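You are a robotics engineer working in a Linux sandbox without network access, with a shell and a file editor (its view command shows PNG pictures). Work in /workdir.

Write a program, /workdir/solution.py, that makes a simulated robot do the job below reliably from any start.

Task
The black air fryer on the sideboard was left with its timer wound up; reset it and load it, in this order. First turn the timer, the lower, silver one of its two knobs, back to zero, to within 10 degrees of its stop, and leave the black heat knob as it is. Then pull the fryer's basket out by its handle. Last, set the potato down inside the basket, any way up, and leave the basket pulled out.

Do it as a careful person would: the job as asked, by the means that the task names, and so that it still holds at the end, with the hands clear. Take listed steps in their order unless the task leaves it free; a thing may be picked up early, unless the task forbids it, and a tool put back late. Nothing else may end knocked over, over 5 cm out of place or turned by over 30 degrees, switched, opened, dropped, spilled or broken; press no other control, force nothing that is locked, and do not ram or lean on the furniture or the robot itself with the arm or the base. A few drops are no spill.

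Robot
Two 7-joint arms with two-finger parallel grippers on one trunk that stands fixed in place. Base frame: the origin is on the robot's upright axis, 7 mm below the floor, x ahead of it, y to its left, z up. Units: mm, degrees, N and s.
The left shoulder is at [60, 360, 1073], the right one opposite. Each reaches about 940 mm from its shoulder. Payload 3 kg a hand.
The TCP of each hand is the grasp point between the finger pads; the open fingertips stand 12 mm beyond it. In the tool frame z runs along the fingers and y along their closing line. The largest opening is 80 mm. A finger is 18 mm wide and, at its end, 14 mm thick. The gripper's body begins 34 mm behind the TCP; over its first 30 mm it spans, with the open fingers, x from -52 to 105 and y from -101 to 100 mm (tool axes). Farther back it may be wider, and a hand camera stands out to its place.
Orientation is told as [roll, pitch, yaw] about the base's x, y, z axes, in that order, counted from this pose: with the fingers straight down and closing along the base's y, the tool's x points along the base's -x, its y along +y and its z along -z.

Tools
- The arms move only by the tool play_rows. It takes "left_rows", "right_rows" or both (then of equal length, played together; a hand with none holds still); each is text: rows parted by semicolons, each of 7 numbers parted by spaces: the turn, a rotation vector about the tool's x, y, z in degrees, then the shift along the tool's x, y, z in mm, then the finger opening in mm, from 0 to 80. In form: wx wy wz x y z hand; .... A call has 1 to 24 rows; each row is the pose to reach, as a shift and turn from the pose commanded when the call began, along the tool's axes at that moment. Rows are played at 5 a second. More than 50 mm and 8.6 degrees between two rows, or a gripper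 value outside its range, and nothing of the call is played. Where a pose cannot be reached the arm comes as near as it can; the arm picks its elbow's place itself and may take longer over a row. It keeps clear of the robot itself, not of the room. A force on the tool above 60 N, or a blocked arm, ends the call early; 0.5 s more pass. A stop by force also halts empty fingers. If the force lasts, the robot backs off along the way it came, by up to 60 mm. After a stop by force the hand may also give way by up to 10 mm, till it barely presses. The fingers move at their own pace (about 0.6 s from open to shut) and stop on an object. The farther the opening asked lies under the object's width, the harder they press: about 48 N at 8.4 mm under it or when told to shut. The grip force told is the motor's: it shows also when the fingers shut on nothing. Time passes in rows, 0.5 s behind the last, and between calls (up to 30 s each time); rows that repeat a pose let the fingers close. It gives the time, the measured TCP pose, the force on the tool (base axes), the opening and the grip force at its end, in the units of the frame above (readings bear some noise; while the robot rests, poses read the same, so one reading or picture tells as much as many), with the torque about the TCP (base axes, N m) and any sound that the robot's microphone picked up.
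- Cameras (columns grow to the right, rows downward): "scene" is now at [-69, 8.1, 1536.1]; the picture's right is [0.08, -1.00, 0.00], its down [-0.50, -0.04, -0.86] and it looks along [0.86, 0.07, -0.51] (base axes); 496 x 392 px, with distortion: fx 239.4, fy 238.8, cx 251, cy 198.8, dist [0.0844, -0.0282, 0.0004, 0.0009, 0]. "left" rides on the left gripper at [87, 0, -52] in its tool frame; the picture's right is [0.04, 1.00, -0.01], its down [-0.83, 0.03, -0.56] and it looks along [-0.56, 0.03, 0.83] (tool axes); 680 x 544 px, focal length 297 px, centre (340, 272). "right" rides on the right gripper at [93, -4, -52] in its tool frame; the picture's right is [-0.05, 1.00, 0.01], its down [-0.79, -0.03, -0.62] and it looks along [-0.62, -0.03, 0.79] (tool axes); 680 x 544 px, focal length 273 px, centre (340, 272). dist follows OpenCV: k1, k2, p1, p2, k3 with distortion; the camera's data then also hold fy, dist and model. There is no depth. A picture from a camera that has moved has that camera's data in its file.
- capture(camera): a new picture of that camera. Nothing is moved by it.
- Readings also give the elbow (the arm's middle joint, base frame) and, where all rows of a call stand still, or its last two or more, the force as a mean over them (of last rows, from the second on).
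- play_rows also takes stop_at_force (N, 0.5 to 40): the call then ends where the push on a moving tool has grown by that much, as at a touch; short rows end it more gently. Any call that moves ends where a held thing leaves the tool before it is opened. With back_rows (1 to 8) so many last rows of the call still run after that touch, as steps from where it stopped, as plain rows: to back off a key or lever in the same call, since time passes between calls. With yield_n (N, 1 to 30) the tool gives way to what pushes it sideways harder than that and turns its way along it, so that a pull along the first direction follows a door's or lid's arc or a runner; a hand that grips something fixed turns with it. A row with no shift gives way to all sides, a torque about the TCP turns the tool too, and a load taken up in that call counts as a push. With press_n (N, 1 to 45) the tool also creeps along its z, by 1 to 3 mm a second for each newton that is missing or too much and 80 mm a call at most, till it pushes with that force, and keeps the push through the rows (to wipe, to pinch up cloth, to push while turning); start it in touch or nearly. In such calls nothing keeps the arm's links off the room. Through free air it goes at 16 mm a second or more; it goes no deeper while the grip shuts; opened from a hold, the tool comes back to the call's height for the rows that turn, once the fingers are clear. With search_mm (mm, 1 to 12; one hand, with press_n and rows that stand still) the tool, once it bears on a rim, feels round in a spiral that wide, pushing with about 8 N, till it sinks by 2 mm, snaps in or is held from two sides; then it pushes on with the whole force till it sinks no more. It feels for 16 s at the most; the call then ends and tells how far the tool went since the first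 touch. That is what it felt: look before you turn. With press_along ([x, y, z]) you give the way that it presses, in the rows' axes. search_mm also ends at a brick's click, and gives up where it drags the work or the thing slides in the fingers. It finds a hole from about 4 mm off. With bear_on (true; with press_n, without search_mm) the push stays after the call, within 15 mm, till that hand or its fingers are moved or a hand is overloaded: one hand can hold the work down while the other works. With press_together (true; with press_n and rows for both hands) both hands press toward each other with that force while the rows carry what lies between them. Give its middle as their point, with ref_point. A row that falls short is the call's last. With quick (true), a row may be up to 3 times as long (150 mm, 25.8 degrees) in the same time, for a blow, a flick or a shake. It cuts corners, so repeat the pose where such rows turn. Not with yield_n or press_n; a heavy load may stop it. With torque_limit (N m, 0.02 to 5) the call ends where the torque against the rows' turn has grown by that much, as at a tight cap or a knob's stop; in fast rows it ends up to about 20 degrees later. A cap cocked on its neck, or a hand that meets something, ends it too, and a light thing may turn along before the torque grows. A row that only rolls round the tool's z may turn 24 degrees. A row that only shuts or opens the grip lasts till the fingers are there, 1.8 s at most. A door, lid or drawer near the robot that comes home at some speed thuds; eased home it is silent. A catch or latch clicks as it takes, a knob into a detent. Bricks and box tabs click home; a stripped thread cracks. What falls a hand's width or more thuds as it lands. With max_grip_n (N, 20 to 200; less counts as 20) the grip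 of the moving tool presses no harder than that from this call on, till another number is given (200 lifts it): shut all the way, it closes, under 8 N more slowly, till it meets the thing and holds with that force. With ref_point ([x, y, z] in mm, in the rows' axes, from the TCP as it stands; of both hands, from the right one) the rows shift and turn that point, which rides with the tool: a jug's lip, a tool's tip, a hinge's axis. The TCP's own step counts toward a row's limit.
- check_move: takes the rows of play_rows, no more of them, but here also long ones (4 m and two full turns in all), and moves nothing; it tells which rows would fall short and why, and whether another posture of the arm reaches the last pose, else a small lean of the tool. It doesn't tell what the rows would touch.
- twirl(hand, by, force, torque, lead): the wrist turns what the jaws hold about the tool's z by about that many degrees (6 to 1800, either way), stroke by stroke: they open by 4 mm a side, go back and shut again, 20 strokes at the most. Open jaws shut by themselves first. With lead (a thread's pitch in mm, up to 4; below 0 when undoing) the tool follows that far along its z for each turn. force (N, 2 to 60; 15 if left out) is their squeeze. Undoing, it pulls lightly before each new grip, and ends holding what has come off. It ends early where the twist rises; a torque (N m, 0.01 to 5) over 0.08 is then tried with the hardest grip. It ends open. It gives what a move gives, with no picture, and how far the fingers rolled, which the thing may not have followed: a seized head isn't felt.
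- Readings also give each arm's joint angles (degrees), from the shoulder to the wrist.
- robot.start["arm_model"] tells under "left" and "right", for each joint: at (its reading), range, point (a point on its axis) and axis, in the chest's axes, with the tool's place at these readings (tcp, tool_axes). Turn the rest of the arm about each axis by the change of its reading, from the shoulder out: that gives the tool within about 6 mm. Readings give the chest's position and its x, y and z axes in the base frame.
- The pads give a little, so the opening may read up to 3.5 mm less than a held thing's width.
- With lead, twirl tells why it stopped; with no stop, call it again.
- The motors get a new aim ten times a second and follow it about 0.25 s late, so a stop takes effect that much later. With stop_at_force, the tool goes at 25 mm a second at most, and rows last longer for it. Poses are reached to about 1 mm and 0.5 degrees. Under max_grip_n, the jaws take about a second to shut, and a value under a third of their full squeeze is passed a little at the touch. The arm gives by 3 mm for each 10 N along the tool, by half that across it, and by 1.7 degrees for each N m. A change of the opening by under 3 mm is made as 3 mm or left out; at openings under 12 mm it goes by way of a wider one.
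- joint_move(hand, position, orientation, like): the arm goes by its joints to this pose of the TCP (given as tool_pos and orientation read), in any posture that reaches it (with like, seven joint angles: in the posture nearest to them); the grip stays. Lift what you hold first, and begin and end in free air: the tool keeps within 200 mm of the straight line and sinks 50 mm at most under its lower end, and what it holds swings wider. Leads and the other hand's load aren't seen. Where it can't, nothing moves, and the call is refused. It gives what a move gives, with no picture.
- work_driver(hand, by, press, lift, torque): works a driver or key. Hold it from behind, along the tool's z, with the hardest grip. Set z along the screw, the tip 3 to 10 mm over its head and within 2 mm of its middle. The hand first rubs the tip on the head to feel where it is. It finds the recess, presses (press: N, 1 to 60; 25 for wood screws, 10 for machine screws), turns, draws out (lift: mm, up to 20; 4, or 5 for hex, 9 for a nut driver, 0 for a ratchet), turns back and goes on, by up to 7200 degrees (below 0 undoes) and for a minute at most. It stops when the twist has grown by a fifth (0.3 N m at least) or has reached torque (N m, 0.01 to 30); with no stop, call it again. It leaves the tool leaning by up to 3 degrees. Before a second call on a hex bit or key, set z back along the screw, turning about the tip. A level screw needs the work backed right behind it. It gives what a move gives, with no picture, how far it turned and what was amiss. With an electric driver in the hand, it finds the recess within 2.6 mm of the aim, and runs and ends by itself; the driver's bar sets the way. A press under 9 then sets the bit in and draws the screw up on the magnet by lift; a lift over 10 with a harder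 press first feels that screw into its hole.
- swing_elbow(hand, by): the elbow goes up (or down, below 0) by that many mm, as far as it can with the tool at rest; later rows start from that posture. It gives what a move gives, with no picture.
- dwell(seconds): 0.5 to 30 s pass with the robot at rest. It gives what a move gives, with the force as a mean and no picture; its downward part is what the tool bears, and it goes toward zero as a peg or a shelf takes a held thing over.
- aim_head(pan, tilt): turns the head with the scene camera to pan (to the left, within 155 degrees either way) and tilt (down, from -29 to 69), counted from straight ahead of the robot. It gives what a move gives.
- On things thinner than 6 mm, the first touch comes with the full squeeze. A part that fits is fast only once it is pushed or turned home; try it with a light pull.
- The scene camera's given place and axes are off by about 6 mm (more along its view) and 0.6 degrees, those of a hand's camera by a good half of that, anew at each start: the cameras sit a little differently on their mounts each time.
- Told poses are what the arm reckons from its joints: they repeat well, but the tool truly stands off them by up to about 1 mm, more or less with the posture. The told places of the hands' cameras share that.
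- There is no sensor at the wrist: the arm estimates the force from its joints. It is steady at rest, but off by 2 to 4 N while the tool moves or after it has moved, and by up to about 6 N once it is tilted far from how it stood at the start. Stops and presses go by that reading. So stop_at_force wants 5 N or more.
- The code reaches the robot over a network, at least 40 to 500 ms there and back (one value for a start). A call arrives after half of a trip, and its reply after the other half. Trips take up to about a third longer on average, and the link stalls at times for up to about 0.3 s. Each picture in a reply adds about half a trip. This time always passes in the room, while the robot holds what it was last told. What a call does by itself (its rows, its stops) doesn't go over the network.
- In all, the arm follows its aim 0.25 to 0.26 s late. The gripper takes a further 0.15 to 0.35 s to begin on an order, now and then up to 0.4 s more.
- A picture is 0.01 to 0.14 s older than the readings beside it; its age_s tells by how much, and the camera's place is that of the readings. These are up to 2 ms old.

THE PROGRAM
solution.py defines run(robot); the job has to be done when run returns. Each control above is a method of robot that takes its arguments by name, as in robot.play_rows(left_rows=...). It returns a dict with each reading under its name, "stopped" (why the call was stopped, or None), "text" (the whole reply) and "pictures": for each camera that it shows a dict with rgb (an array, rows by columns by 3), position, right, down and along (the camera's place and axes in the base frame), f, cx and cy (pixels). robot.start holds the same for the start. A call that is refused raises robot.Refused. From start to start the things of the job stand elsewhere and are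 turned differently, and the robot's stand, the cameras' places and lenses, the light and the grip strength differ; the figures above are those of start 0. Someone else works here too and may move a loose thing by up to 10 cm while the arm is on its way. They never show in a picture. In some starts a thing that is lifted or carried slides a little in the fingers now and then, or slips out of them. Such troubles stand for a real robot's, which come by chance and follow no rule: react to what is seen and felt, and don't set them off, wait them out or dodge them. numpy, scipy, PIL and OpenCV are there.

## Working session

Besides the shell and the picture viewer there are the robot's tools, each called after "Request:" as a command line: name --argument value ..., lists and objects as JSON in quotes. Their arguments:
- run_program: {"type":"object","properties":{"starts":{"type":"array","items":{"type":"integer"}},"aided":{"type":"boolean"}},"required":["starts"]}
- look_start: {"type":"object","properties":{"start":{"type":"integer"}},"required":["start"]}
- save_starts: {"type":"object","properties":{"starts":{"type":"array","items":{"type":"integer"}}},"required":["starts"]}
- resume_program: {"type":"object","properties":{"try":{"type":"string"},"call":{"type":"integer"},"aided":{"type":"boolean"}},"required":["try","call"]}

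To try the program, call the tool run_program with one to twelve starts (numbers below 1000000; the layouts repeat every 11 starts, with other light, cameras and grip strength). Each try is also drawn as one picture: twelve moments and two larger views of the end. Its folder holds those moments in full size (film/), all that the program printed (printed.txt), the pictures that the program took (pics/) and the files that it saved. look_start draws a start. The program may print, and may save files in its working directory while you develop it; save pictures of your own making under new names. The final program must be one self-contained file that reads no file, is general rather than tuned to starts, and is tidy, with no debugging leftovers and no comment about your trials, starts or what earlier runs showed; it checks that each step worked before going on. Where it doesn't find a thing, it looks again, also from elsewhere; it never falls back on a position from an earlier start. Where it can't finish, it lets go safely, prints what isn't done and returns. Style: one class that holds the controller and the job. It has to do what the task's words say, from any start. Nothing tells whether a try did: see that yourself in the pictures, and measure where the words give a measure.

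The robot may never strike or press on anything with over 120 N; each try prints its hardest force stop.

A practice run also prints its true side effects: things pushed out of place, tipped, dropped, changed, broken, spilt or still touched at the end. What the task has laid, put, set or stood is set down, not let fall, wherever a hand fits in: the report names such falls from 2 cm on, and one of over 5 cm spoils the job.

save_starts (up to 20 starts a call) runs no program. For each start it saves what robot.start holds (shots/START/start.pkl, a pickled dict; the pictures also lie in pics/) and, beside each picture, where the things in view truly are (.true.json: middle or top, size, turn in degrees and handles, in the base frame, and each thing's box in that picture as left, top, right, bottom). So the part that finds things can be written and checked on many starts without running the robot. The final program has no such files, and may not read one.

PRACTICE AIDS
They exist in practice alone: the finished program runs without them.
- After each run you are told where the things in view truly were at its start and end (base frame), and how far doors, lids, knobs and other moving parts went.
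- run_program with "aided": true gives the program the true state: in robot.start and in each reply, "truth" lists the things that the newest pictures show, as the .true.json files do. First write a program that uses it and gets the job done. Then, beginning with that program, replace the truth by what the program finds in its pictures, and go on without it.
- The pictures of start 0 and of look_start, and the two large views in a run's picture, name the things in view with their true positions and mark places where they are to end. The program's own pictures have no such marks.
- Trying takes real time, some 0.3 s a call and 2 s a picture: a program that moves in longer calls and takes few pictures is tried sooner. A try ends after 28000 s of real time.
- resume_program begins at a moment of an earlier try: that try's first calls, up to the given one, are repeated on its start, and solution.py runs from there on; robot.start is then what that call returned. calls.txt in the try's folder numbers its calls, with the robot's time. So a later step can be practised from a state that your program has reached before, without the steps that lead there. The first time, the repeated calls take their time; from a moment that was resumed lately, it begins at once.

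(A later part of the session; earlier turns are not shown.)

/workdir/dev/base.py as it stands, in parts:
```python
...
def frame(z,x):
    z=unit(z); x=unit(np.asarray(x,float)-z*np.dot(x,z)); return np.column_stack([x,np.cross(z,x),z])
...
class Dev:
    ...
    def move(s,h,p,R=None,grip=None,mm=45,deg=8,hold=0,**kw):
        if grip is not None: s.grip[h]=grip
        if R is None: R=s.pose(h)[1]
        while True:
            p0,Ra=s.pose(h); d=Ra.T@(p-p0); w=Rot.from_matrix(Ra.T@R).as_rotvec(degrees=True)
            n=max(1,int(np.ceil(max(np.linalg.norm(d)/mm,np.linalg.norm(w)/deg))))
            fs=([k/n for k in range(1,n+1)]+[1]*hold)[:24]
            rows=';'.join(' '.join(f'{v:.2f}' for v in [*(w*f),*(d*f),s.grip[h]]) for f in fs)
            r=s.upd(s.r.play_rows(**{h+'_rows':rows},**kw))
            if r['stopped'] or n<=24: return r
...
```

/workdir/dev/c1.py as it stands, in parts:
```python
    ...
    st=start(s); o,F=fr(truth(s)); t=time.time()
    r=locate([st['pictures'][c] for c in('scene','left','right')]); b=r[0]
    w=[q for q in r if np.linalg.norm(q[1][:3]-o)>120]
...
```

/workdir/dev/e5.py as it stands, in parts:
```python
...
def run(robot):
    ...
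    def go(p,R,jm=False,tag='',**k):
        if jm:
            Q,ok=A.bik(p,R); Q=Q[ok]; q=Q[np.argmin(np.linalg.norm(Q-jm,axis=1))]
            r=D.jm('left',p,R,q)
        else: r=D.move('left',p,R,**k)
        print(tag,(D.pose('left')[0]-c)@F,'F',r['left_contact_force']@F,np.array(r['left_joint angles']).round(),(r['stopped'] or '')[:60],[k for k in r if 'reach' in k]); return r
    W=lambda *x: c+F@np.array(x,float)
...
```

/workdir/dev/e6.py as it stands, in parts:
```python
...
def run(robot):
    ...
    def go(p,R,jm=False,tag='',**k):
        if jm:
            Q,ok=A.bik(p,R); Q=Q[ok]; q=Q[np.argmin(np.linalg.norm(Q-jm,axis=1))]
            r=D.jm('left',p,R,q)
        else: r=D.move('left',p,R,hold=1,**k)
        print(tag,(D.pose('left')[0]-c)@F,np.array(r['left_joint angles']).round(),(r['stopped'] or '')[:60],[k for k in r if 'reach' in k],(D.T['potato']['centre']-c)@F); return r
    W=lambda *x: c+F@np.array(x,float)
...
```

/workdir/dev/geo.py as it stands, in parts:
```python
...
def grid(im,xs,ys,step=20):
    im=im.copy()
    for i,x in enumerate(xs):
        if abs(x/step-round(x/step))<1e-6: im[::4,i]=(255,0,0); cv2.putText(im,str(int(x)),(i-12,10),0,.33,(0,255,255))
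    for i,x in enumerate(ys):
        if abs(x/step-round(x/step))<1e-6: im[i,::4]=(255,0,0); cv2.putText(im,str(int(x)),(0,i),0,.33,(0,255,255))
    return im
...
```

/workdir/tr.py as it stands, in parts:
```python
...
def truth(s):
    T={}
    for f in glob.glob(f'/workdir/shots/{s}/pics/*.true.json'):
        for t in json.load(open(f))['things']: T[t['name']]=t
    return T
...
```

View /workdir/m.png

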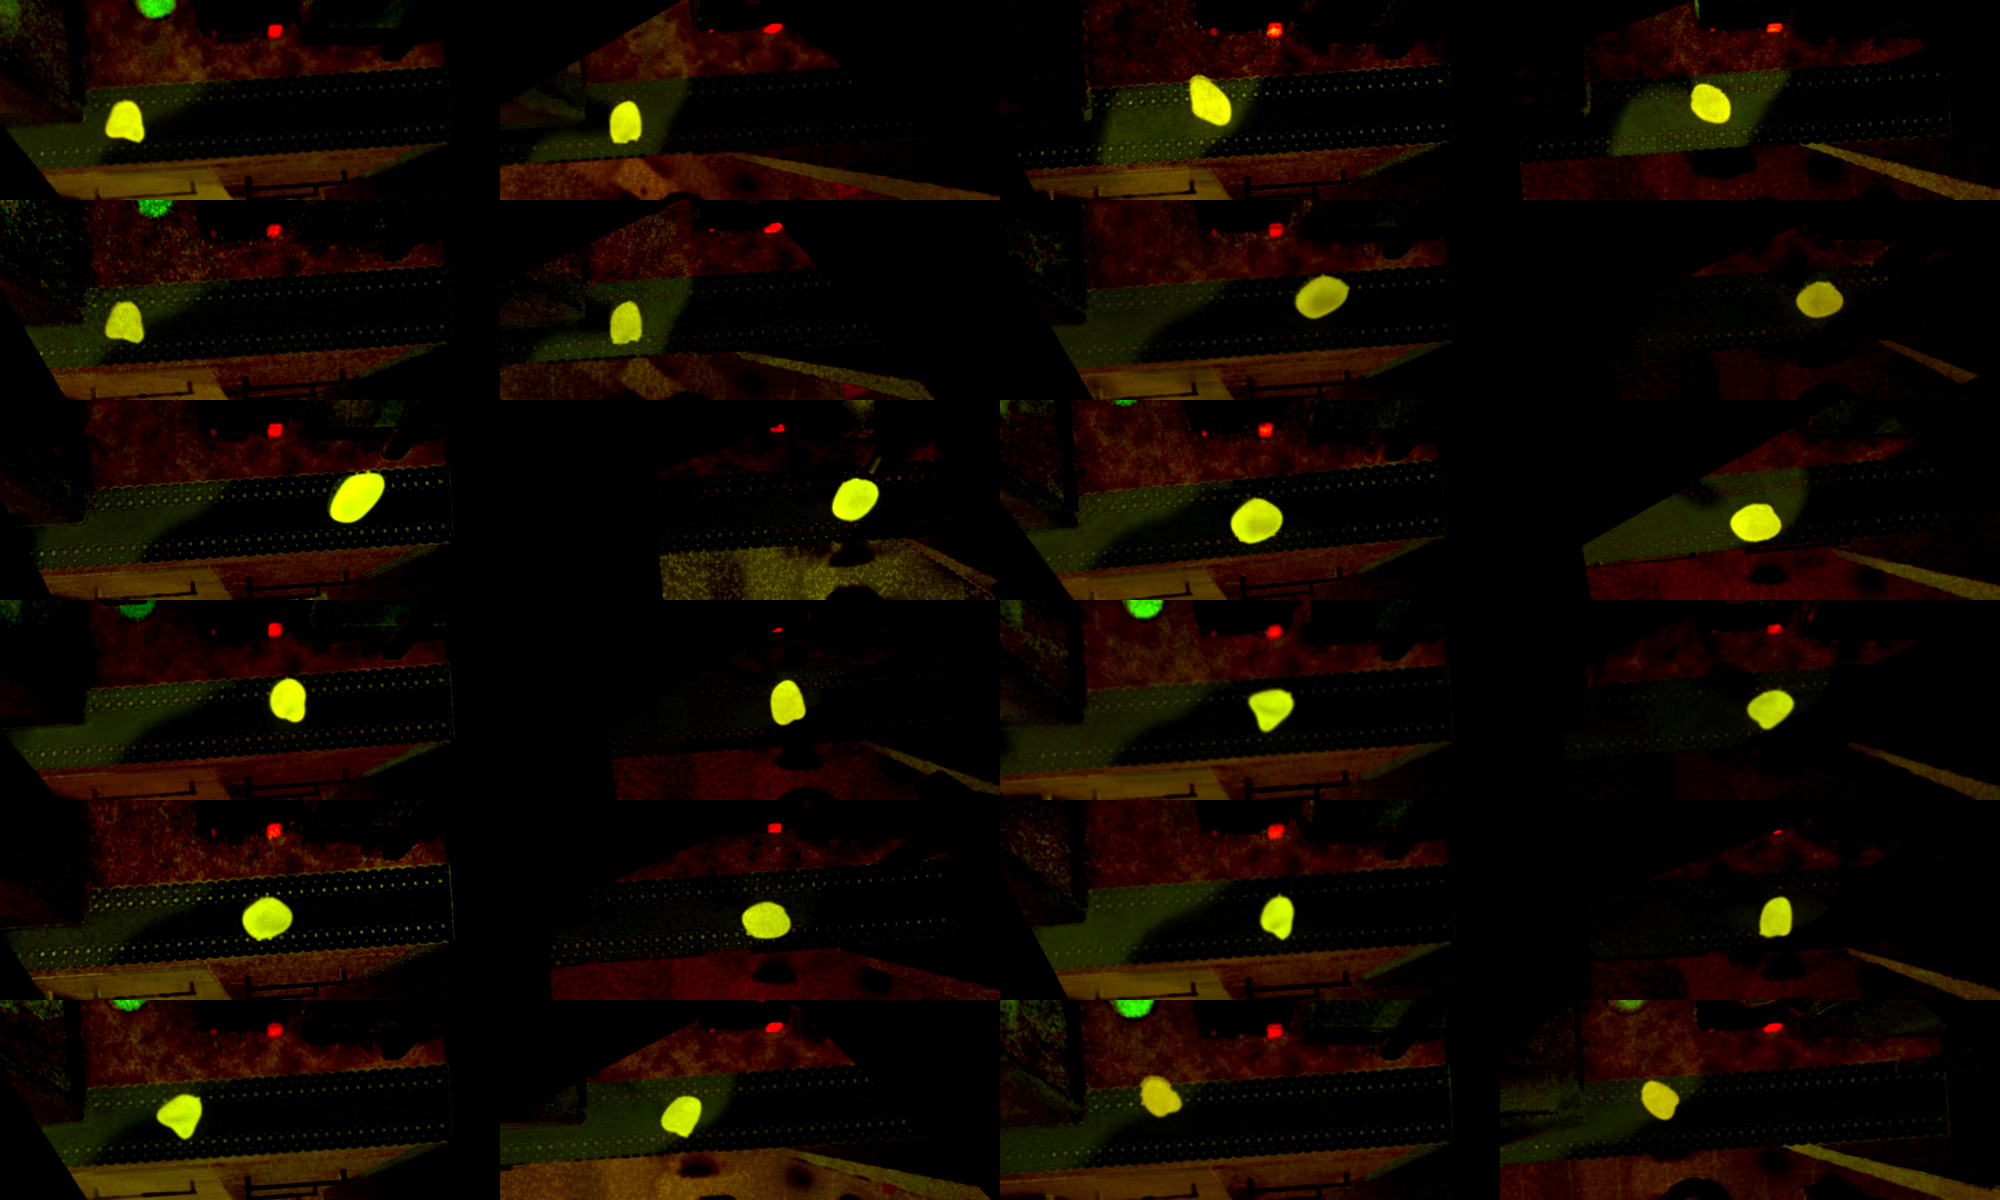

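```bash
cd /workdir && cat > dev/core.py <<'EOF'
"""Turn the air fryer's timer to zero, pull its basket out and set the potato down in it.

The left hand does the work. Places are told in the fryer's frame: its origin is the middle of
the timer knob, x runs into the fryer, y to the left and z up (mm). A hand pose has six numbers:
the TCP's place, the fingers' lean from straight down toward +x and toward +y, and the spin about
the upright that comes before the lean, 0 being camera toward +x (degrees).
"""
import cv2
import numpy as np
from scipy import ndimage
from scipy.optimize import least_squares
from scipy.spatial.transform import Rotation

UP = np.array([0.0, 0.0, 1.0])

# The robot, in the base frame.
SHOULDER = np.array([60.0, 360.0, 1073.0])
RIGHT_HAND_REST = np.array([270.0, -360.0, 1350.0])
LEVEL_POSTURE = [30, 25, 10, 110, -125, 60, -30]
MOUNT_DOUBT = np.array([2.5, 2.5, 3.5, 0.3, 0.3, 0.3])

# The fryer's build, in its own frame.
TIMER_FACE = -9.5
TIMER_WIDTH = 34.0
HANDLE = np.array([-35.0, 0.0, -118.0])
HANDLE_WIDTH = 30.0
TRAVEL = 200.0
TUB_RIM = -73.0
TUB_FLOOR = -181.0
WORKTOP = -215.0

POTATO_MIDDLE = 21.0  # over what it lies on

# Hand poses from which the camera sees the fryer's panel, and the worktop beside the fryer.
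FRONT_VIEW = [-220, 30, 20, 89, 12, 8]
PANEL_VIEW = [-130, 0, 70, 65, 6, 5]
ROLLED_VIEWS = [[-130, -50, 10, 85, 31, 95], [-130, 20, 10, 85, -7, -80]]
WORKTOP_VIEWS = [[-160, 240, 55, 20, 0, 0], [-160, 0, 55, 25, 0, 0], [-200, 300, 120, 30, 20, 35]]


def turned(yaw):
    """Matrices of turns about the upright."""
    return Rotation.from_rotvec(np.multiply.outer(yaw, UP), degrees=True).as_matrix()


def tool_axes(poses):
    """The tool's axes, as columns, at these hand poses."""
    flat = np.reshape(poses, (-1, 6))
    lean = Rotation.from_rotvec(flat[:, [4, 3, 5]] * [1, -1, 0], degrees=True).as_matrix()
    return (lean @ turned(flat[:, 5]) * [1, -1, -1]).reshape(np.shape(poses)[:-1] + (3, 3))


def shifted(poses, by):
    poses = np.array(poses, float)
    poses[..., :3] += by
    return poses


def backed(poses, by):
    """The poses drawn back along the fingers."""
    return shifted(poses, -tool_axes(poses)[..., 2] * by)


def level(place, roll=0.0):
    """The pose with the fingers toward the fryer and the camera on top, rolled clockwise."""
    return np.array([*place, 90.0, 0.0, -roll])


def search(score, mean, cover, rounds=8, count=100):
    """Cross-entropy search for the vector with the best score; gives both."""
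    chance = np.random.default_rng(0)
    mean = np.array(mean, float)
    best = mean
    for _ in range(rounds):
        tries = np.vstack([best, chance.multivariate_normal(mean, cover, count)])
        scores = score(tries)
        elite = tries[np.argsort(-scores)[:count // 8]]
        cover = 0.6 * (elite - mean).T @ (elite - mean) / len(elite) + 0.25 * cover
        best, mean = elite[0], elite.mean(0)
    return best, scores.max()


def box_edges(low, high, step=15):
    """Points along the edges of a box."""
    lines = [np.linspace(a, b, int(np.ceil((b - a) / step)) + 1) for a, b in zip(low, high)]
    points = np.stack(np.meshgrid(*lines), -1).reshape(-1, 3)
    return points[((points == low) | (points == high)).sum(1) >= 2]


def ring(count):
    angles = np.arange(count) * 2 * np.pi / count
    return np.column_stack([np.cos(angles), np.sin(angles)])


def remounted(picture, mount):
    """The picture with its camera shifted and turned in the camera's own axes."""
    axes = np.column_stack([picture["right"], picture["down"], picture["along"]])
    right, down, along = (axes @ Rotation.from_rotvec(mount[3:], degrees=True).as_matrix()).T
    return dict(picture, position=picture["position"] + axes @ mount[:3], right=right, down=down, along=along)


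def project(picture, points):
    """Pixels of points in the base frame."""
    rays = points - picture["position"]
    depth = np.maximum(rays @ picture["along"], 1.0)
    x, y = rays @ picture["right"] / depth, rays @ picture["down"] / depth
    if "dist" in picture:
        k1, k2, p1, p2, k3 = picture["dist"]
        square = np.minimum(x * x + y * y, 2.5)
        gain = 1 + square * (k1 + square * (k2 + square * k3)) + 2 * (p1 * y + p2 * x)
        x, y = x * gain + p2 * square, y * gain + p1 * square
    return np.stack([x * picture["f"] + picture["cx"], y * picture.get("fy", picture["f"]) + picture["cy"]], -1)


def sample(image, pixels):
    """The image's values at a table of pixels; NaN outside it."""
    pixels = np.clip(pixels, -9, 9999).astype(np.float32)
    return cv2.remap(image, pixels, None, cv2.INTER_LINEAR, borderValue=(np.nan,) * 4)


def prepared(picture):
    """The picture with smoothed layers: grey, its logarithm, and the log ratios R/G and G/B."""
    rgb = cv2.GaussianBlur(picture["rgb"].astype(np.float32), (0, 0), 0.7)
    grey = rgb.mean(2)
    return dict(picture, grey=grey, shade=np.log(grey + 25), tint=-np.diff(np.log(rgb + 12), axis=2))


class FryerJob:
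    """The controller and the job. A step that cannot be done raises RuntimeError."""

    def __init__(self, robot):
        self.robot = robot
        self.state = dict(robot.start)
        self.fryer = np.zeros(4)  # the timer's place and the fryer's yaw, base frame
        self.mount = np.zeros(6)  # how the left camera sits off its told place
        self.white = np.zeros(2)  # the tint of the silver knob in the left camera
        self.opening = 80.0
        self.carrying = False
        self.basket_out = False
        self.timer_zeroed = False
        self.loaded = False
        self.neighbours = []  # blocks that stand out beside the fryer
        self.free_spot = None  # the middle of the free stretch of worktop
        place, axes = self.tool()
        camera = robot.start["pictures"]["left"]
        self.camera_place = (camera["position"] - place) @ axes
        self.camera_axes = np.array([camera["right"], camera["down"], camera["along"]]) @ axes

    # ---------------------------------------------------------------- the job

    def run(self):
        try:
            self.rest_right_hand()
            self.find_fryer()
            self.zero_timer()
            self.survey_worktop()
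            self.load()
        except (RuntimeError, self.robot.Refused) as trouble:
            print(f"Cannot go on: {trouble}")
        try:
            self.withdraw()
        except (RuntimeError, self.robot.Refused) as trouble:
            print(f"The hand may not be clear: {trouble}")
        steps = {"turning the timer to zero": self.timer_zeroed,
                 "pulling the basket out": self.basket_out,
                 "setting the potato in the basket": self.loaded}
        missing = [step for step, done in steps.items() if not done]
        print("Not done: " + ", ".join(missing) if missing else "Done: " + ", ".join(steps))

    def rest_right_hand(self):
        """Draw the idle hand in toward the trunk, then aside."""
        place = self.tool("right")[0]
        inward = np.r_[place[:2] * RIGHT_HAND_REST[0] / place[0], RIGHT_HAND_REST[2]]
        for goal in (inward, RIGHT_HAND_REST):
            place, axes = self.tool("right")
            shifts = np.linspace(0, (goal - place) @ axes, int(np.linalg.norm(goal - place) / 35) + 2)[1:]
            if self.play([[0, 0, 0, *shift, 80] for shift in shifts], "right"):
                raise RuntimeError("the right hand met something")

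    def find_fryer(self):
        """Find the fryer from afar, then measure its place and the camera's seat from close by."""
        pictures = [prepared(picture) for picture in self.robot.start["pictures"].values()]
        guess = self.spot_fryer(pictures)
        for pan in (0, 40, -40, 80, None):
            self.aim_camera(guess[:3])
            close = self.capture("left")
            pictures = [close, self.capture("scene")]
            guess = self.spot_fryer(pictures, guess)
            if self.likeness(close, guess[None])[0] > 0.8:
                break
            if pan is None:
                raise RuntimeError("the air fryer is not to be seen")
            self.go([350, 420 + pan, 1330, 0, 0, 180])
            self.call("aim_head", pan=pan, tilt=32)
            guess = self.spot_fryer([self.capture("scene"), self.capture("left")])
        self.fryer = guess
        self.face_fryer()
        views = [self.capture("left")]
        self.fit_fryer(views)
        for pose in (ROLLED_VIEWS[0], PANEL_VIEW, ROLLED_VIEWS[1]):
            self.go(pose)
            views.append(self.capture("left"))
        self.fit_fryer(views, with_mount=True)

    def zero_timer(self):
        """Turn the timer back in strokes short enough to keep the hand off the handle."""
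        self.go(level([-60, 0, 0], 30))
        angle = self.read_timer()
        squeeze, torque = 25, 0.35
        for _ in range(10):
            if angle < 4:
                break
            stroke = min(angle + 1, 66)
            self.go(level([-30, 0, 0], stroke / 2), grip=50)
            if self.move(level([-6, 0, 0], stroke / 2), step=5, stop_at_force=8):
                self.go(level([-100, 0, 0]))
                self.recheck_fryer()
                continue
            if abs(self.shut(squeeze) - TIMER_WIDTH) < 6:
                rolls = np.linspace(0, -stroke, int(stroke / 3) + 2)[1:]
                self.play([[0, 0, roll, 0, 0, 0, 0] for roll in rolls], torque_limit=torque)
            self.open(50)
            self.go(backed(self.pose(), 35), step=15)
            before, angle = angle, self.read_timer()
            if before - angle < stroke / 2:
                squeeze, torque = min(squeeze + 15, 70), min(torque + 0.25, 1.1)
        self.go(level([-120, 0, 20]), grip=80)
        self.timer_zeroed = angle < 8
        if not self.timer_zeroed:
            raise RuntimeError(f"the timer still stands at {angle:.0f} degrees")

    def load(self):
        """Look at the potato and do the next thing that is due, until it is seen in the basket.

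        A potato that is in the basket's way, or that could not be taken well with the basket
        out, is first set aside on the free stretch of the worktop.
        """
        for _ in range(16):
            outline = self.find_potato()
            middle = outline.mean(0)
            if self.basket_out and np.abs(middle - [150 - TRAVEL, 0]).max() < 90:
                self.loaded = True
                return
            in_the_way = np.abs(outline[:, 1]).min() < 125
            aside = np.linalg.norm(middle - self.free_spot) < 30
            grasp, sure = self.plan_grasp(outline, basket_out=True)
            ready = grasp is not None and (sure or aside)
            if ready and not self.basket_out and not in_the_way:
                self.slide_basket(out=True)
                continue
            if not self.basket_out:
                grasp, _ = self.plan_grasp(outline, basket_out=False)
                if grasp is None:
                    raise RuntimeError("the hand has no room to take the potato")
            if grasp is None:
                self.slide_basket(out=False)
            elif self.pick(grasp, outline):
                if ready and self.basket_out:
                    self.set_in_basket(grasp)
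                else:
                    self.set_aside(grasp, outline)
        raise RuntimeError("the potato did not get into the basket")

    def slide_basket(self, out):
        """Pull the basket out to its stop, or ease it back in, by its handle."""
        handle = HANDLE - [TRAVEL * self.basket_out, 0, 0]
        self.travel([-220, 120, 70, 20, 0, 0])
        self.face_fryer()
        self.recheck_fryer()
        self.go(level([handle[0] - 65, 0, 45]), level(handle - [65, 0, 0]), level(handle - [35, 0, 0]), grip=60)
        self.move(level(handle), step=5, stop_at_force=8)
        if abs(self.shut(60) - HANDLE_WIDTH) > 6:
            raise RuntimeError("the fingers did not find the basket's handle")
        start, way = self.pose(), np.array([-1.0 if out else 1.0, 0, 0])
        self.move(shifted(start, way * (TRAVEL - 26)), step=8, stop_at_force=40, yield_n=8)
        self.move(shifted(self.pose(), way * 32), step=2, stop_at_force=7)
        end = self.tool()[0]
        held = self.state["left_gripper_width"] > HANDLE_WIDTH - 6
        self.open(60)
        clear = backed(self.pose(), 45)
        self.go(clear, shifted(clear, 160 * UP), grip=80)
        self.basket_out = True
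        self.recheck_fryer()
        pulled = HANDLE[0] - self.to_fryer(end)[0]
        self.basket_out = pulled > TRAVEL - 30
        if not held or self.basket_out != out:
            raise RuntimeError(f"the basket stuck {pulled:.0f} mm out")

    def pick(self, grasp, outline):
        """Take the potato, if it still lies where it was seen, and lift it a little."""
        self.travel(backed(grasp, 65), grip=80)
        seen = self.spot_potato(self.look())
        if seen is None or np.linalg.norm(seen.mean(0) - outline.mean(0)) > 12:
            return False
        self.move(grasp, step=5, stop_at_force=6)
        if self.pose()[2] < grasp[2] + 6 and self.shut(40) > 30:
            self.carrying = True
            self.move(shifted(backed(grasp, 15), 10 * UP), step=8)
            if self.holds():
                return True
        self.open(80)
        self.go(backed(grasp, 65), step=15)
        return False

    def set_aside(self, grasp, outline):
        """Set the held potato down on the free stretch, as it lay but pointing at the wall."""
        length = np.linalg.svd(outline - outline.mean(0), full_matrices=False)[2][0]
        turns = np.arange(-180.0, 181.0, 10.0)
        flat = turned(turns)[:, :2, :2]
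        places = np.tile([*self.free_spot, grasp[2]], (len(turns), 1))
        poses = np.column_stack([places, flat @ grasp[3:5], grasp[5] + turns])
        ease = np.minimum(self.ease(shifted(poses, 25 * UP)), 14)
        goal = poses[np.argmax(3 * ease + 10 * np.abs(flat @ length)[:, 0] - np.abs(turns) / 40)]
        self.travel(shifted(goal, 25 * UP))
        if self.holds():
            self.move(shifted(goal, -4 * UP), step=3, stop_at_force=5)
        self.release()
        self.go(backed(self.pose(), 65), step=15)

    def set_in_basket(self, grasp):
        """Lower the held potato onto the basket's floor, let go and come out the same way."""
        for _ in range(2):
            path = self.plan_entry()
            self.travel(path[0])
            if not self.holds():
                return
            self.call("dwell", seconds=0.5)
            self.move(*path[1:], step=5, stop_at_force=6)
            height = self.pose()[2]
            if not self.holds() or height - TUB_FLOOR < grasp[2] - WORKTOP + 25:
                self.release()
            self.go(*[pose for pose in path[:0:-1] if pose[2] > height + 3], path[0], step=10)
            if not self.carrying:
                return
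            self.recheck_fryer()
        raise RuntimeError("the hand does not get down into the basket")

    def withdraw(self):
        """Set down what is held, let go and take the hand away from the things."""
        if self.holds():
            over_worktop = np.array([*self.free_spot, WORKTOP + 60, 20, 0, 0])
            self.travel(over_worktop)
            self.move(shifted(over_worktop, -42 * UP), step=3, stop_at_force=5)
        if self.opening < 80:
            self.release()
            self.move(backed(self.pose(), 50), step=5, stop_at_force=10)
        if self.fryer.any():
            self.travel([-230, 200, 150, 10, 0, 0], grip=80)

    # ---------------------------------------------------------------- moving

    def call(self, control, **arguments):
        reply = getattr(self.robot, control)(**arguments)
        self.state.update(reply)
        return reply

    def play(self, rows, hand="left", **options):
        """Play rows; gives why they were stopped, or None."""
        text = ";".join(" ".join(f"{value:.2f}" for value in row) for row in rows)
        return self.call("play_rows", **{hand + "_rows": text}, **options)["stopped"]

    def to_base(self, points):
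        return np.asarray(points) @ turned(self.fryer[3]).T + self.fryer[:3]

    def to_fryer(self, points):
        return (points - self.fryer[:3]) @ turned(self.fryer[3])

    def tool(self, hand="left"):
        """The measured place and axes of a tool, base frame."""
        turn = Rotation.from_euler("xyz", self.state[hand + "_orientation"], degrees=True)
        return np.array(self.state[hand + "_tool_pos"]), turn.as_matrix() * [-1, 1, -1]

    def pose(self):
        """The left hand's measured pose."""
        place, axes = self.tool()
        axes = turned(-self.fryer[3]) @ axes
        side = max(np.hypot(*axes[:2, 2]), 1e-9)
        lean = axes[:2, 2] / side * np.degrees(np.arctan2(side, -axes[2, 2]))
        x, y, _ = axes[:, 0] @ tool_axes([0, 0, 0, *lean, 0])
        return np.array([*self.to_fryer(place), *lean, (100 - np.degrees(np.arctan2(y, x))) % 360 - 100])

    def move(self, *goals, grip=None, step=35, **options):
        """Take the hand through poses at `step` mm a row; gives why it was stopped, or None."""
        if grip is not None:
            self.opening = grip
        path = [self.pose()]
        for goal in goals:
            way = goal - path[-1]
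            turn = np.hypot(*way[3:5]) + abs(way[5])
            count = max(np.linalg.norm(way[:3]) / step, turn / min(8, step / 2))
            path.extend(np.linspace(path[-1], goal, int(count) + 2)[1:])
        path = np.array(path + path[-1:])
        axes = tool_axes(path)
        for first in range(0, len(path) - 1, 24):
            rows = slice(first + 1, first + 25)
            turns = Rotation.from_matrix(axes[first].T @ axes[rows]).as_rotvec(degrees=True)
            shifts = (path[rows, :3] - path[first, :3]) @ axes[first]
            stopped = self.play(np.column_stack([turns, shifts, np.full(len(turns), self.opening)]), **options)
            if stopped:
                return stopped
        return None

    def go(self, *goals, **options):
        """Move through free air and make sure of arriving, unless the potato is lost on the way."""
        stopped = self.move(*goals, **options)
        if self.carrying and not self.holds():
            return
        if np.linalg.norm((self.pose() - goals[-1])[:3]) > 15:
            raise RuntimeError(stopped or "a place is out of the arm's reach")

    def travel(self, goal, **options):
        """Go to a pose by a way that keeps the hand off the things."""
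        self.go(*self.plan_route(np.array(goal, float)), step=25, **options)

    def face_fryer(self):
        """Bring the hand level before the fryer, in the posture that suits knob and handle."""
        axes = turned(self.fryer[3]) @ tool_axes(FRONT_VIEW)
        orientation = Rotation.from_matrix(axes * [-1, 1, -1]).as_euler("xyz", degrees=True)
        reply = self.call("joint_move", hand="left", position=self.to_base(FRONT_VIEW[:3]).tolist(),
                          orientation=orientation.tolist(), like=LEVEL_POSTURE)
        if reply["stopped"]:
            raise RuntimeError(reply["stopped"])

    def aim_camera(self, target):
        """Turn the hand where it is, so that its camera looks toward a place."""
        place = self.pose()[:3]
        way = target - place
        bearing = np.clip(np.arctan2(way[1], way[0]), -0.9, 0.9)
        lean = np.clip(np.degrees(np.arctan2(np.hypot(*way[:2]) + 100, -way[2])) - 34, 0, 35)
        self.move([*place, lean * np.cos(bearing), lean * np.sin(bearing), 180 + np.degrees(bearing)])

    def shut(self, force):
        """Shut the fingers; gives the width of what they hold."""
        self.opening = 0
        self.play([[0] * 7] * 5, max_grip_n=force)
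        return self.state["left_gripper_width"]

    def open(self, width):
        self.opening, self.carrying = min(width, 80), False
        self.play([[0, 0, 0, 0, 0, 0, self.opening]] * 3)

    def release(self):
        self.open(self.state["left_gripper_width"] + 18)

    def holds(self):
        """Whether the potato is still between the fingers."""
        if self.carrying and self.state["stopped"]:
            self.call("dwell", seconds=1.0)
        self.carrying = self.carrying and self.state["left_gripper_width"] > 20
        return self.carrying

    # ---------------------------------------------------------------- planning

    def hand_points(self):
        """Points on the hand, its camera, the wrist and what is carried, tool frame."""
        camera = box_edges([-14, -13, -26], [14, 13, -1]) + self.mount[:3] / 2
        parts = [box_edges([-18, -100, -70], [18, 99, -34]), box_edges([-21, -97, -100], [21, 94, -70], 30),
                 box_edges([-12, -104, -126], [12, -40, -90], 30), box_edges([-52, -15, -82], [-30, 15, -45]),
                 box_edges([40, -32, -150], [88, 32, -118], 25) @ turned(45.0).T,
                 camera @ self.camera_axes + self.camera_place]
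        parts += [np.c_[48 * ring(16), np.full(16, z)] for z in range(-110, -300, -45)]
        for side in ([1, 1, 1], [1, -1, 1]):
            parts += [box_edges([-9, 40, -6], [9, 54, 12], 20) * side, box_edges([-10, 50, -34], [10, 66, -24], 20) * side]
        if self.carrying:
            parts += [np.c_[ring(8) * [42, 30], np.zeros(8)], np.c_[ring(8) * [28, 18], np.full(8, 28)]]
        return np.vstack(parts)

    def blocks(self, basket_out):
        """What the hand must keep off: (low corner, high corner, corner radius, hollow)."""
        out = TRAVEL * basket_out
        return [([46.5 - out, -91.5, -185], [253.5 - out, 91.5, TUB_RIM], 28, True),  # tub
                ([22 - out, -110, -185], [42 - out, 110, -42], 0, False),  # basket's front
                ([-45 - out, -15, -164], [22 - out, 15, -62], 0, False),  # handle
                ([21, -126, -36], [300, 126, 130], 75, False),  # body
                ([12, -50, -30], [30, 50, 100], 0, False),  # panel
                ([-9, -17, -17], [15, 17, 78], 0, False),  # knobs
                ([15, 115, WORKTOP], [400, 1000, 130], 0, False),  # the row that the fryer stands in
                ([15, -400, WORKTOP], [400, -115, 130], 0, False)] + self.neighbours

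    def room(self, poses, basket_out):
        """The hand's least distance from the things; the worktop counts as 10 mm lower."""
        points = (tool_axes(poses) @ self.hand_points().T + poses[..., :3, None]).astype(np.float32)
        x, y, z = np.moveaxis(points, -2, 0)
        least = z.min(-1) - WORKTOP + 10
        for low, high, radius, hollow in self.blocks(basket_out):
            dx = np.maximum(low[0] - x, x - high[0]) + radius
            dy = np.maximum(low[1] - y, y - high[1]) + radius
            dz = np.maximum(low[2] - z, z - high[2])
            side = np.where((dx > 0) & (dy > 0), np.sqrt(dx * dx + dy * dy), np.maximum(dx, dy)) - radius
            if hollow:
                side = np.abs(side) - 1.5
            gap = np.where((side > 0) & (dz > 0), np.sqrt(side * side + dz * dz), np.maximum(side, dz))
            least = np.minimum(least, gap.min(-1))
        return least

    def reach(self, poses):
        """About how many mm the arm has to spare in stretching, folding and rolling its wrist."""
        axes = tool_axes(poses)
        wrist = poses[..., :3] - 207 * axes[..., 2]
        x, y, z = np.moveaxis(np.einsum("...i,...ij->...j", self.to_fryer(SHOULDER) - wrist, axes), -1, 0)
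        span = np.hypot(np.hypot(x, y) - 88, z)
        roll = poses[..., 5] - 360 + (-np.degrees(np.arctan2(y, x)) - poses[..., 5]) % 360
        spare = [712 - span, span - 260, 2 * (roll + 206), 2 * (100 - roll), 2 * (165 - np.abs(poses[..., 5] - 80))]
        return np.min(spare, axis=0)

    def ease(self, poses, basket_out=None):
        """The hand's room at these poses, less what the arm lacks in reach."""
        basket_out = self.basket_out if basket_out is None else basket_out
        return self.room(poses, basket_out) + np.minimum(self.reach(poses), 0)

    def plan_route(self, goal):
        """Poses that lead to the goal: straight if there is room, else by two places between
        which the hand turns. A load is kept low and over the worktop."""
        start = self.pose()
        wanted = min(20, self.room(np.array([start, goal]), self.basket_out).min() - 1)
        if self.room(np.linspace(start, goal, 40), self.basket_out).min() >= wanted:
            return [goal]

        def corners(vias):
            poses = np.tile([start, start, goal, goal], (len(vias), 1, 1))
            poses[:, 1:3, :3] = vias.reshape(-1, 2, 3)
            return poses

        def along(poses, counts):
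            return np.concatenate([np.linspace(poses[:, leg], poses[:, leg + 1], count, axis=1)
                                   for leg, count in enumerate(counts)], axis=1)

        def score(vias):
            poses = corners(vias)
            path = along(poses, (8, 14, 8))
            lack = np.maximum(wanted - self.room(path, self.basket_out), 0) - np.minimum(self.reach(path) + 10, 0)
            cost = np.linalg.norm(np.diff(poses[..., :3], axis=1), axis=2).sum(1) / 50
            if self.carrying:
                cost += np.maximum(self.free_spot[0] - poses[:, 1:3, 0], 0).sum(1) / 20 + poses[:, 1, 2] / 100
            return -lack.max(1) - lack.mean(1) - cost

        hub = [*self.free_spot, max(start[2], goal[2])] if self.free_spot is not None else FRONT_VIEW[:3]
        high = [[min(pose[0], -120), pose[1], max(pose[2], 0)] for pose in (start, goal)]
        for seed in (np.r_[hub[:2], start[2], hub[:2], goal[2]], np.r_[hub, hub], np.ravel(high)):
            poses = corners(search(score, seed, np.eye(6) * 35 ** 2, rounds=7, count=48)[0][None])
            if self.room(along(poses, (30, 50, 30)), self.basket_out).min() >= min(wanted - 2, 8):
                return poses[0, 1:]
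        raise RuntimeError("there is no free way for the hand")

    def plan_grasp(self, outline, basket_out):
        """The best grasp that the hand has room for, or None, and whether it is a sure one."""
        middle = outline.mean(0)
        tangents = np.roll(outline, -4, 0) - np.roll(outline, 4, 0)
        pitch, tilt = (grid.ravel() for grid in np.meshgrid(np.arange(-40.0, 51, 10), [-14.0, -7, 0, 7, 14]))
        poses, costs = [], []
        for spin in np.arange(-60.0, 241, 5):
            flat = turned(spin)[:2, :2]
            across, closing = ((outline - middle) @ flat).T
            pad = np.flatnonzero(np.abs(across) < 9)
            ends = pad[[closing[pad].argmin(), closing[pad].argmax()]]
            width = np.ptp(closing[ends])
            if width > 75:
                continue
            sides = [tangents[pad[closing[pad] * side > 0]].sum(0) @ flat for side in (1, -1)]
            slant = sum(np.degrees(np.arctan2(abs(y), abs(x))) ** 2 for x, y in sides)
            place = [*(middle + flat[:, 1] * closing[ends].mean()), WORKTOP + POTATO_MIDDLE]
            leans = np.column_stack([pitch, tilt]) @ flat.T
            grasps = np.column_stack([np.tile(place, (len(leans), 1)), leans, np.full(len(leans), spin)])
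            poses.append(shifted(grasps, np.outer(np.maximum(0.9 * np.abs(tilt) - 4, 0), UP)))
            costs.append(slant / 80 + width + ((pitch - 8) / 12) ** 2 + (tilt / 4) ** 2 + abs(spin) / 100)
        if not poses:
            return None, False
        poses, costs = np.vstack(poses), np.concatenate(costs)
        ease = np.min([self.ease(backed(poses, back), basket_out) for back in (0, 30, 65)], axis=0)
        costs = costs - costs.min() + np.maximum(14 - ease, 0) + 1000 * (ease < 6)
        best = costs.argmin()
        return (poses[best] if ease[best] >= 6 else None), costs[best] < 7

    def plan_entry(self):
        """Poses from over the basket down to its floor. The hand fits only along the tub's
        diagonal, and its camera has to pass the knobs."""
        deepest = TUB_FLOOR + POTATO_MIDDLE - 2

        def depth_score(poses):
            ease = self.ease(poses)
            return np.minimum(ease, 3.5) + 0.3 * ease - 0.2 * np.abs(poses[:, 2] - deepest)

        seeds = ([-35, -9, -153, 18, -9, -49], [-15, -10, -142, 35, -12, -50])
        cover = np.diag([6.0, 4, 4, 5, 5, 3]) ** 2
        path = [max((search(depth_score, seed, cover, 20, 160) for seed in seeds), key=lambda found: found[1])[0]]
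        while path[-1][2] < TUB_RIM + 50:
            last = path[-1]

            def step_score(poses):
                ease = self.ease(np.stack([poses, (poses + last) / 2, backed(poses, 10)]))
                change = np.linalg.norm(poses - backed(last, 12), axis=1)
                return np.minimum(ease, 16).T @ [1, 1, 0.5] - change ** 2 / 15

            path.append(search(step_score, backed(last, 12), np.diag([3.0, 3, 0, 2, 2, 2]) ** 2, 6, 64)[0])
        path = np.array(path[::-1])
        if self.ease(path).min() < 0:
            raise RuntimeError("the hand has no room in the basket")
        return path

    # ---------------------------------------------------------------- seeing

    def capture(self, camera):
        return prepared(self.call("capture", camera=camera)["pictures"][camera])

    def look(self):
        """A picture from the left hand, with the camera's seat put right."""
        return remounted(self.capture("left"), self.mount)

    @staticmethod
    def likeness(picture, fryers):
        """How well (-1 to 1) the picture shows the grey panel with its two knobs at these places."""
        y, z = (grid.ravel() for grid in np.meshgrid(np.arange(-70.0, 71, 7), np.arange(-35.0, 92, 7)))
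        face = np.column_stack([np.full(len(y), 17.0), y, z])
        axes = turned(fryers[:, 3])
        eye = np.einsum("ni,nij->nj", picture["position"] - fryers[:, :3], axes)[:, None]
        on_knobs = face[:, 1:] + (eye[..., 1:] - face[:, 1:]) * 20 / np.maximum(17 - eye[..., :1], 1)
        model = 0.42 * np.clip(0.5 + np.minimum(37 + 0.217 * z - np.abs(y), z + 34) / 5, 0, 1)
        for height, shade in ((0, 1.0), (60, 0.2)):
            share = np.clip(0.5 + (17.5 - np.linalg.norm(on_knobs - [0, height], axis=-1)) / 5, 0, 1)
            model = model + share * (shade - model)
        seen = sample(picture["shade"], project(picture, face @ axes.transpose(0, 2, 1) + fryers[:, None, :3]))
        shared = (seen * model).mean(1) - seen.mean(1) * model.mean(1)
        return np.nan_to_num(shared / np.sqrt((seen.var(1) + 0.002) * model.var(1))) * (eye[:, 0, 0] < -50)

    @staticmethod
    def knob_guesses(picture):
        """Places and yaws that the fryer would have if a bright round spot were its timer."""
        spots = []
        for radius in (2.5, 4, 6.5, 10, 16, 25):
            blob = cv2.GaussianBlur(picture["shade"], (0, 0), radius / 2) - cv2.GaussianBlur(picture["shade"], (0, 0), radius)
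            dy, dx = np.gradient(blob)
            (dyy, dxy), dxx = np.gradient(dy), np.gradient(dx, axis=1)
            roundness = -((dxx + dyy) / 2 + np.hypot((dxx - dyy) / 2, dxy)) * radius ** 2
            peaks = np.argwhere(blob == ndimage.maximum_filter(blob, int(2 * radius)))
            spots += [(roundness[row, column], column, row, radius) for row, column in peaks]
        spots = np.array(sorted(spots)[-80:])
        lens = np.array([[picture["f"], 0, picture["cx"]], [0, picture.get("fy", picture["f"]), picture["cy"]], [0, 0, 1]])
        flat = cv2.undistortPoints(spots[:, None, 1:3].copy(), lens, np.array(picture.get("dist", np.zeros(5))))[:, 0]
        rays = picture["along"] + flat @ np.array([picture["right"], picture["down"]])
        depths = TIMER_WIDTH / 2 * picture["f"] / spots[:, 3:] * np.geomspace(0.65, 1.5, 9)
        places = (picture["position"] + rays[:, None] * depths[..., None]).reshape(-1, 3)
        bearings = np.degrees(np.arctan2(places[:, 1], places[:, 0]))
        return np.vstack([np.column_stack([places, bearings + off]) for off in (-30, -15, 0, 15, 30)])

    def spot_fryer(self, pictures, hint=None):
        """The fryer's place and yaw that suit the pictures best."""
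        def score(fryers, views=pictures):
            near = (np.hypot(fryers[:, 0], fryers[:, 1]) < 1200) & (fryers[:, 2] > 700)
            return near * sum(np.maximum(self.likeness(view, fryers), 0) ** 5 for view in views)

        found = [] if hint is None else [search(score, hint, np.diag([15.0, 15, 15, 6]) ** 2)]
        for picture in pictures:
            guesses = self.knob_guesses(picture)
            scores = score(guesses, [picture])
            for _ in range(2):
                guess = guesses[scores.argmax()]
                sight = np.append(guess[:3] - picture["position"], 0)
                found.append(search(score, guess, np.diag([5.0, 5, 5, 8]) ** 2 + np.outer(sight, sight) / 400))
                beside = np.cross(guesses[:, :3] - guess[:3], sight[:3] / np.linalg.norm(sight))
                scores[np.linalg.norm(beside, axis=1) < 30] = -1
        return max(found, key=lambda pair: pair[1])[0]

    @staticmethod
    def panel_edges():
        """Edge points of knobs and panel: place, outward way, thickness, and 1 if brighter outside."""
        edges = [[-6.7, 16.4 * y, 16.4 * z, 0, y, z, 5.8, -1] for y, z in ring(24)]
        edges += [[-1.8, 18.5 * y, 59.5 + 18.5 * z, 0, y, z, 4.0, 1] for y, z in ring(24)]
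        edges += [[15.6 + 0.067 * z, side * (37.0 + 0.217 * z), z, 0, side * 0.98, -0.2, 1.3, -1]
                  for z in np.linspace(-20, 80, 16) for side in (1, -1)]
        edges += [[13.5, y, -34.1, 0, 0, -1, 1.3, -1] for y in np.linspace(-18, 18, 6)]
        edges += [[22.7, y, 99.6, 0, 0, 1, 1.3, -1] for y in np.linspace(-38, 38, 10)]
        return np.array(edges)

    def fit_fryer(self, views, with_mount=False):
        """Fit the fryer's place, and if asked the camera's seat, to the panel's edges in left-hand views."""
        places, outward, thickness, sign = np.split(self.panel_edges(), [3, 6, 7], axis=1)
        lengthwise = np.cross([1, 0, 0], outward)

        def drawn(view, values):
            view, axes = remounted(view, values[4:] if with_mount else self.mount), turned(values[3])
            sight = (view["position"] - values[:3]) @ axes - places
            rim = places + thickness * [1, 0, 0] * ((sight * outward).sum(1, keepdims=True) > 0)
            pixels = project(view, rim @ axes.T + values[:3])
            normals = (project(view, (rim + lengthwise) @ axes.T + values[:3]) - pixels)[:, ::-1] * [1, -1]
            return pixels, normals / np.linalg.norm(normals, axis=1, keepdims=True)

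        def measured(view, values, span):
            pixels, normals = drawn(view, values)
            steps = np.arange(-span, span + 0.1, 0.25)
            grey = sample(view["grey"], pixels[:, None] + normals[:, None] * steps[:, None])
            slope = ndimage.gaussian_filter1d(grey, 3, axis=1, order=1, mode="nearest")
            slope = np.nan_to_num(slope * sign / (grey.mean(1, keepdims=True) + 25))
            offsets = steps[slope.argmax(1), None]
            return pixels + normals * offsets, normals * (slope.max(1, keepdims=True) > 0.006)

        def misses(values):
            return np.concatenate([((drawn(view, values)[0] - pixels) * normals).sum(1)
                                   for view, (pixels, normals) in zip(views, found)])

        def residuals(values):
            return np.r_[misses(values) * weights, values[4:] / MOUNT_DOUBT[:len(values) - 4]]

        first = remounted(views[0], self.mount)
        if self.likeness(first, self.fryer[None])[0] < 0.75:
            self.fryer = self.spot_fryer([first], self.fryer)
        values = np.r_[self.fryer, self.mount] if with_mount else self.fryer
        for span in (20, 12, 6, 3, 3) if with_mount else (12, 6, 3, 3):
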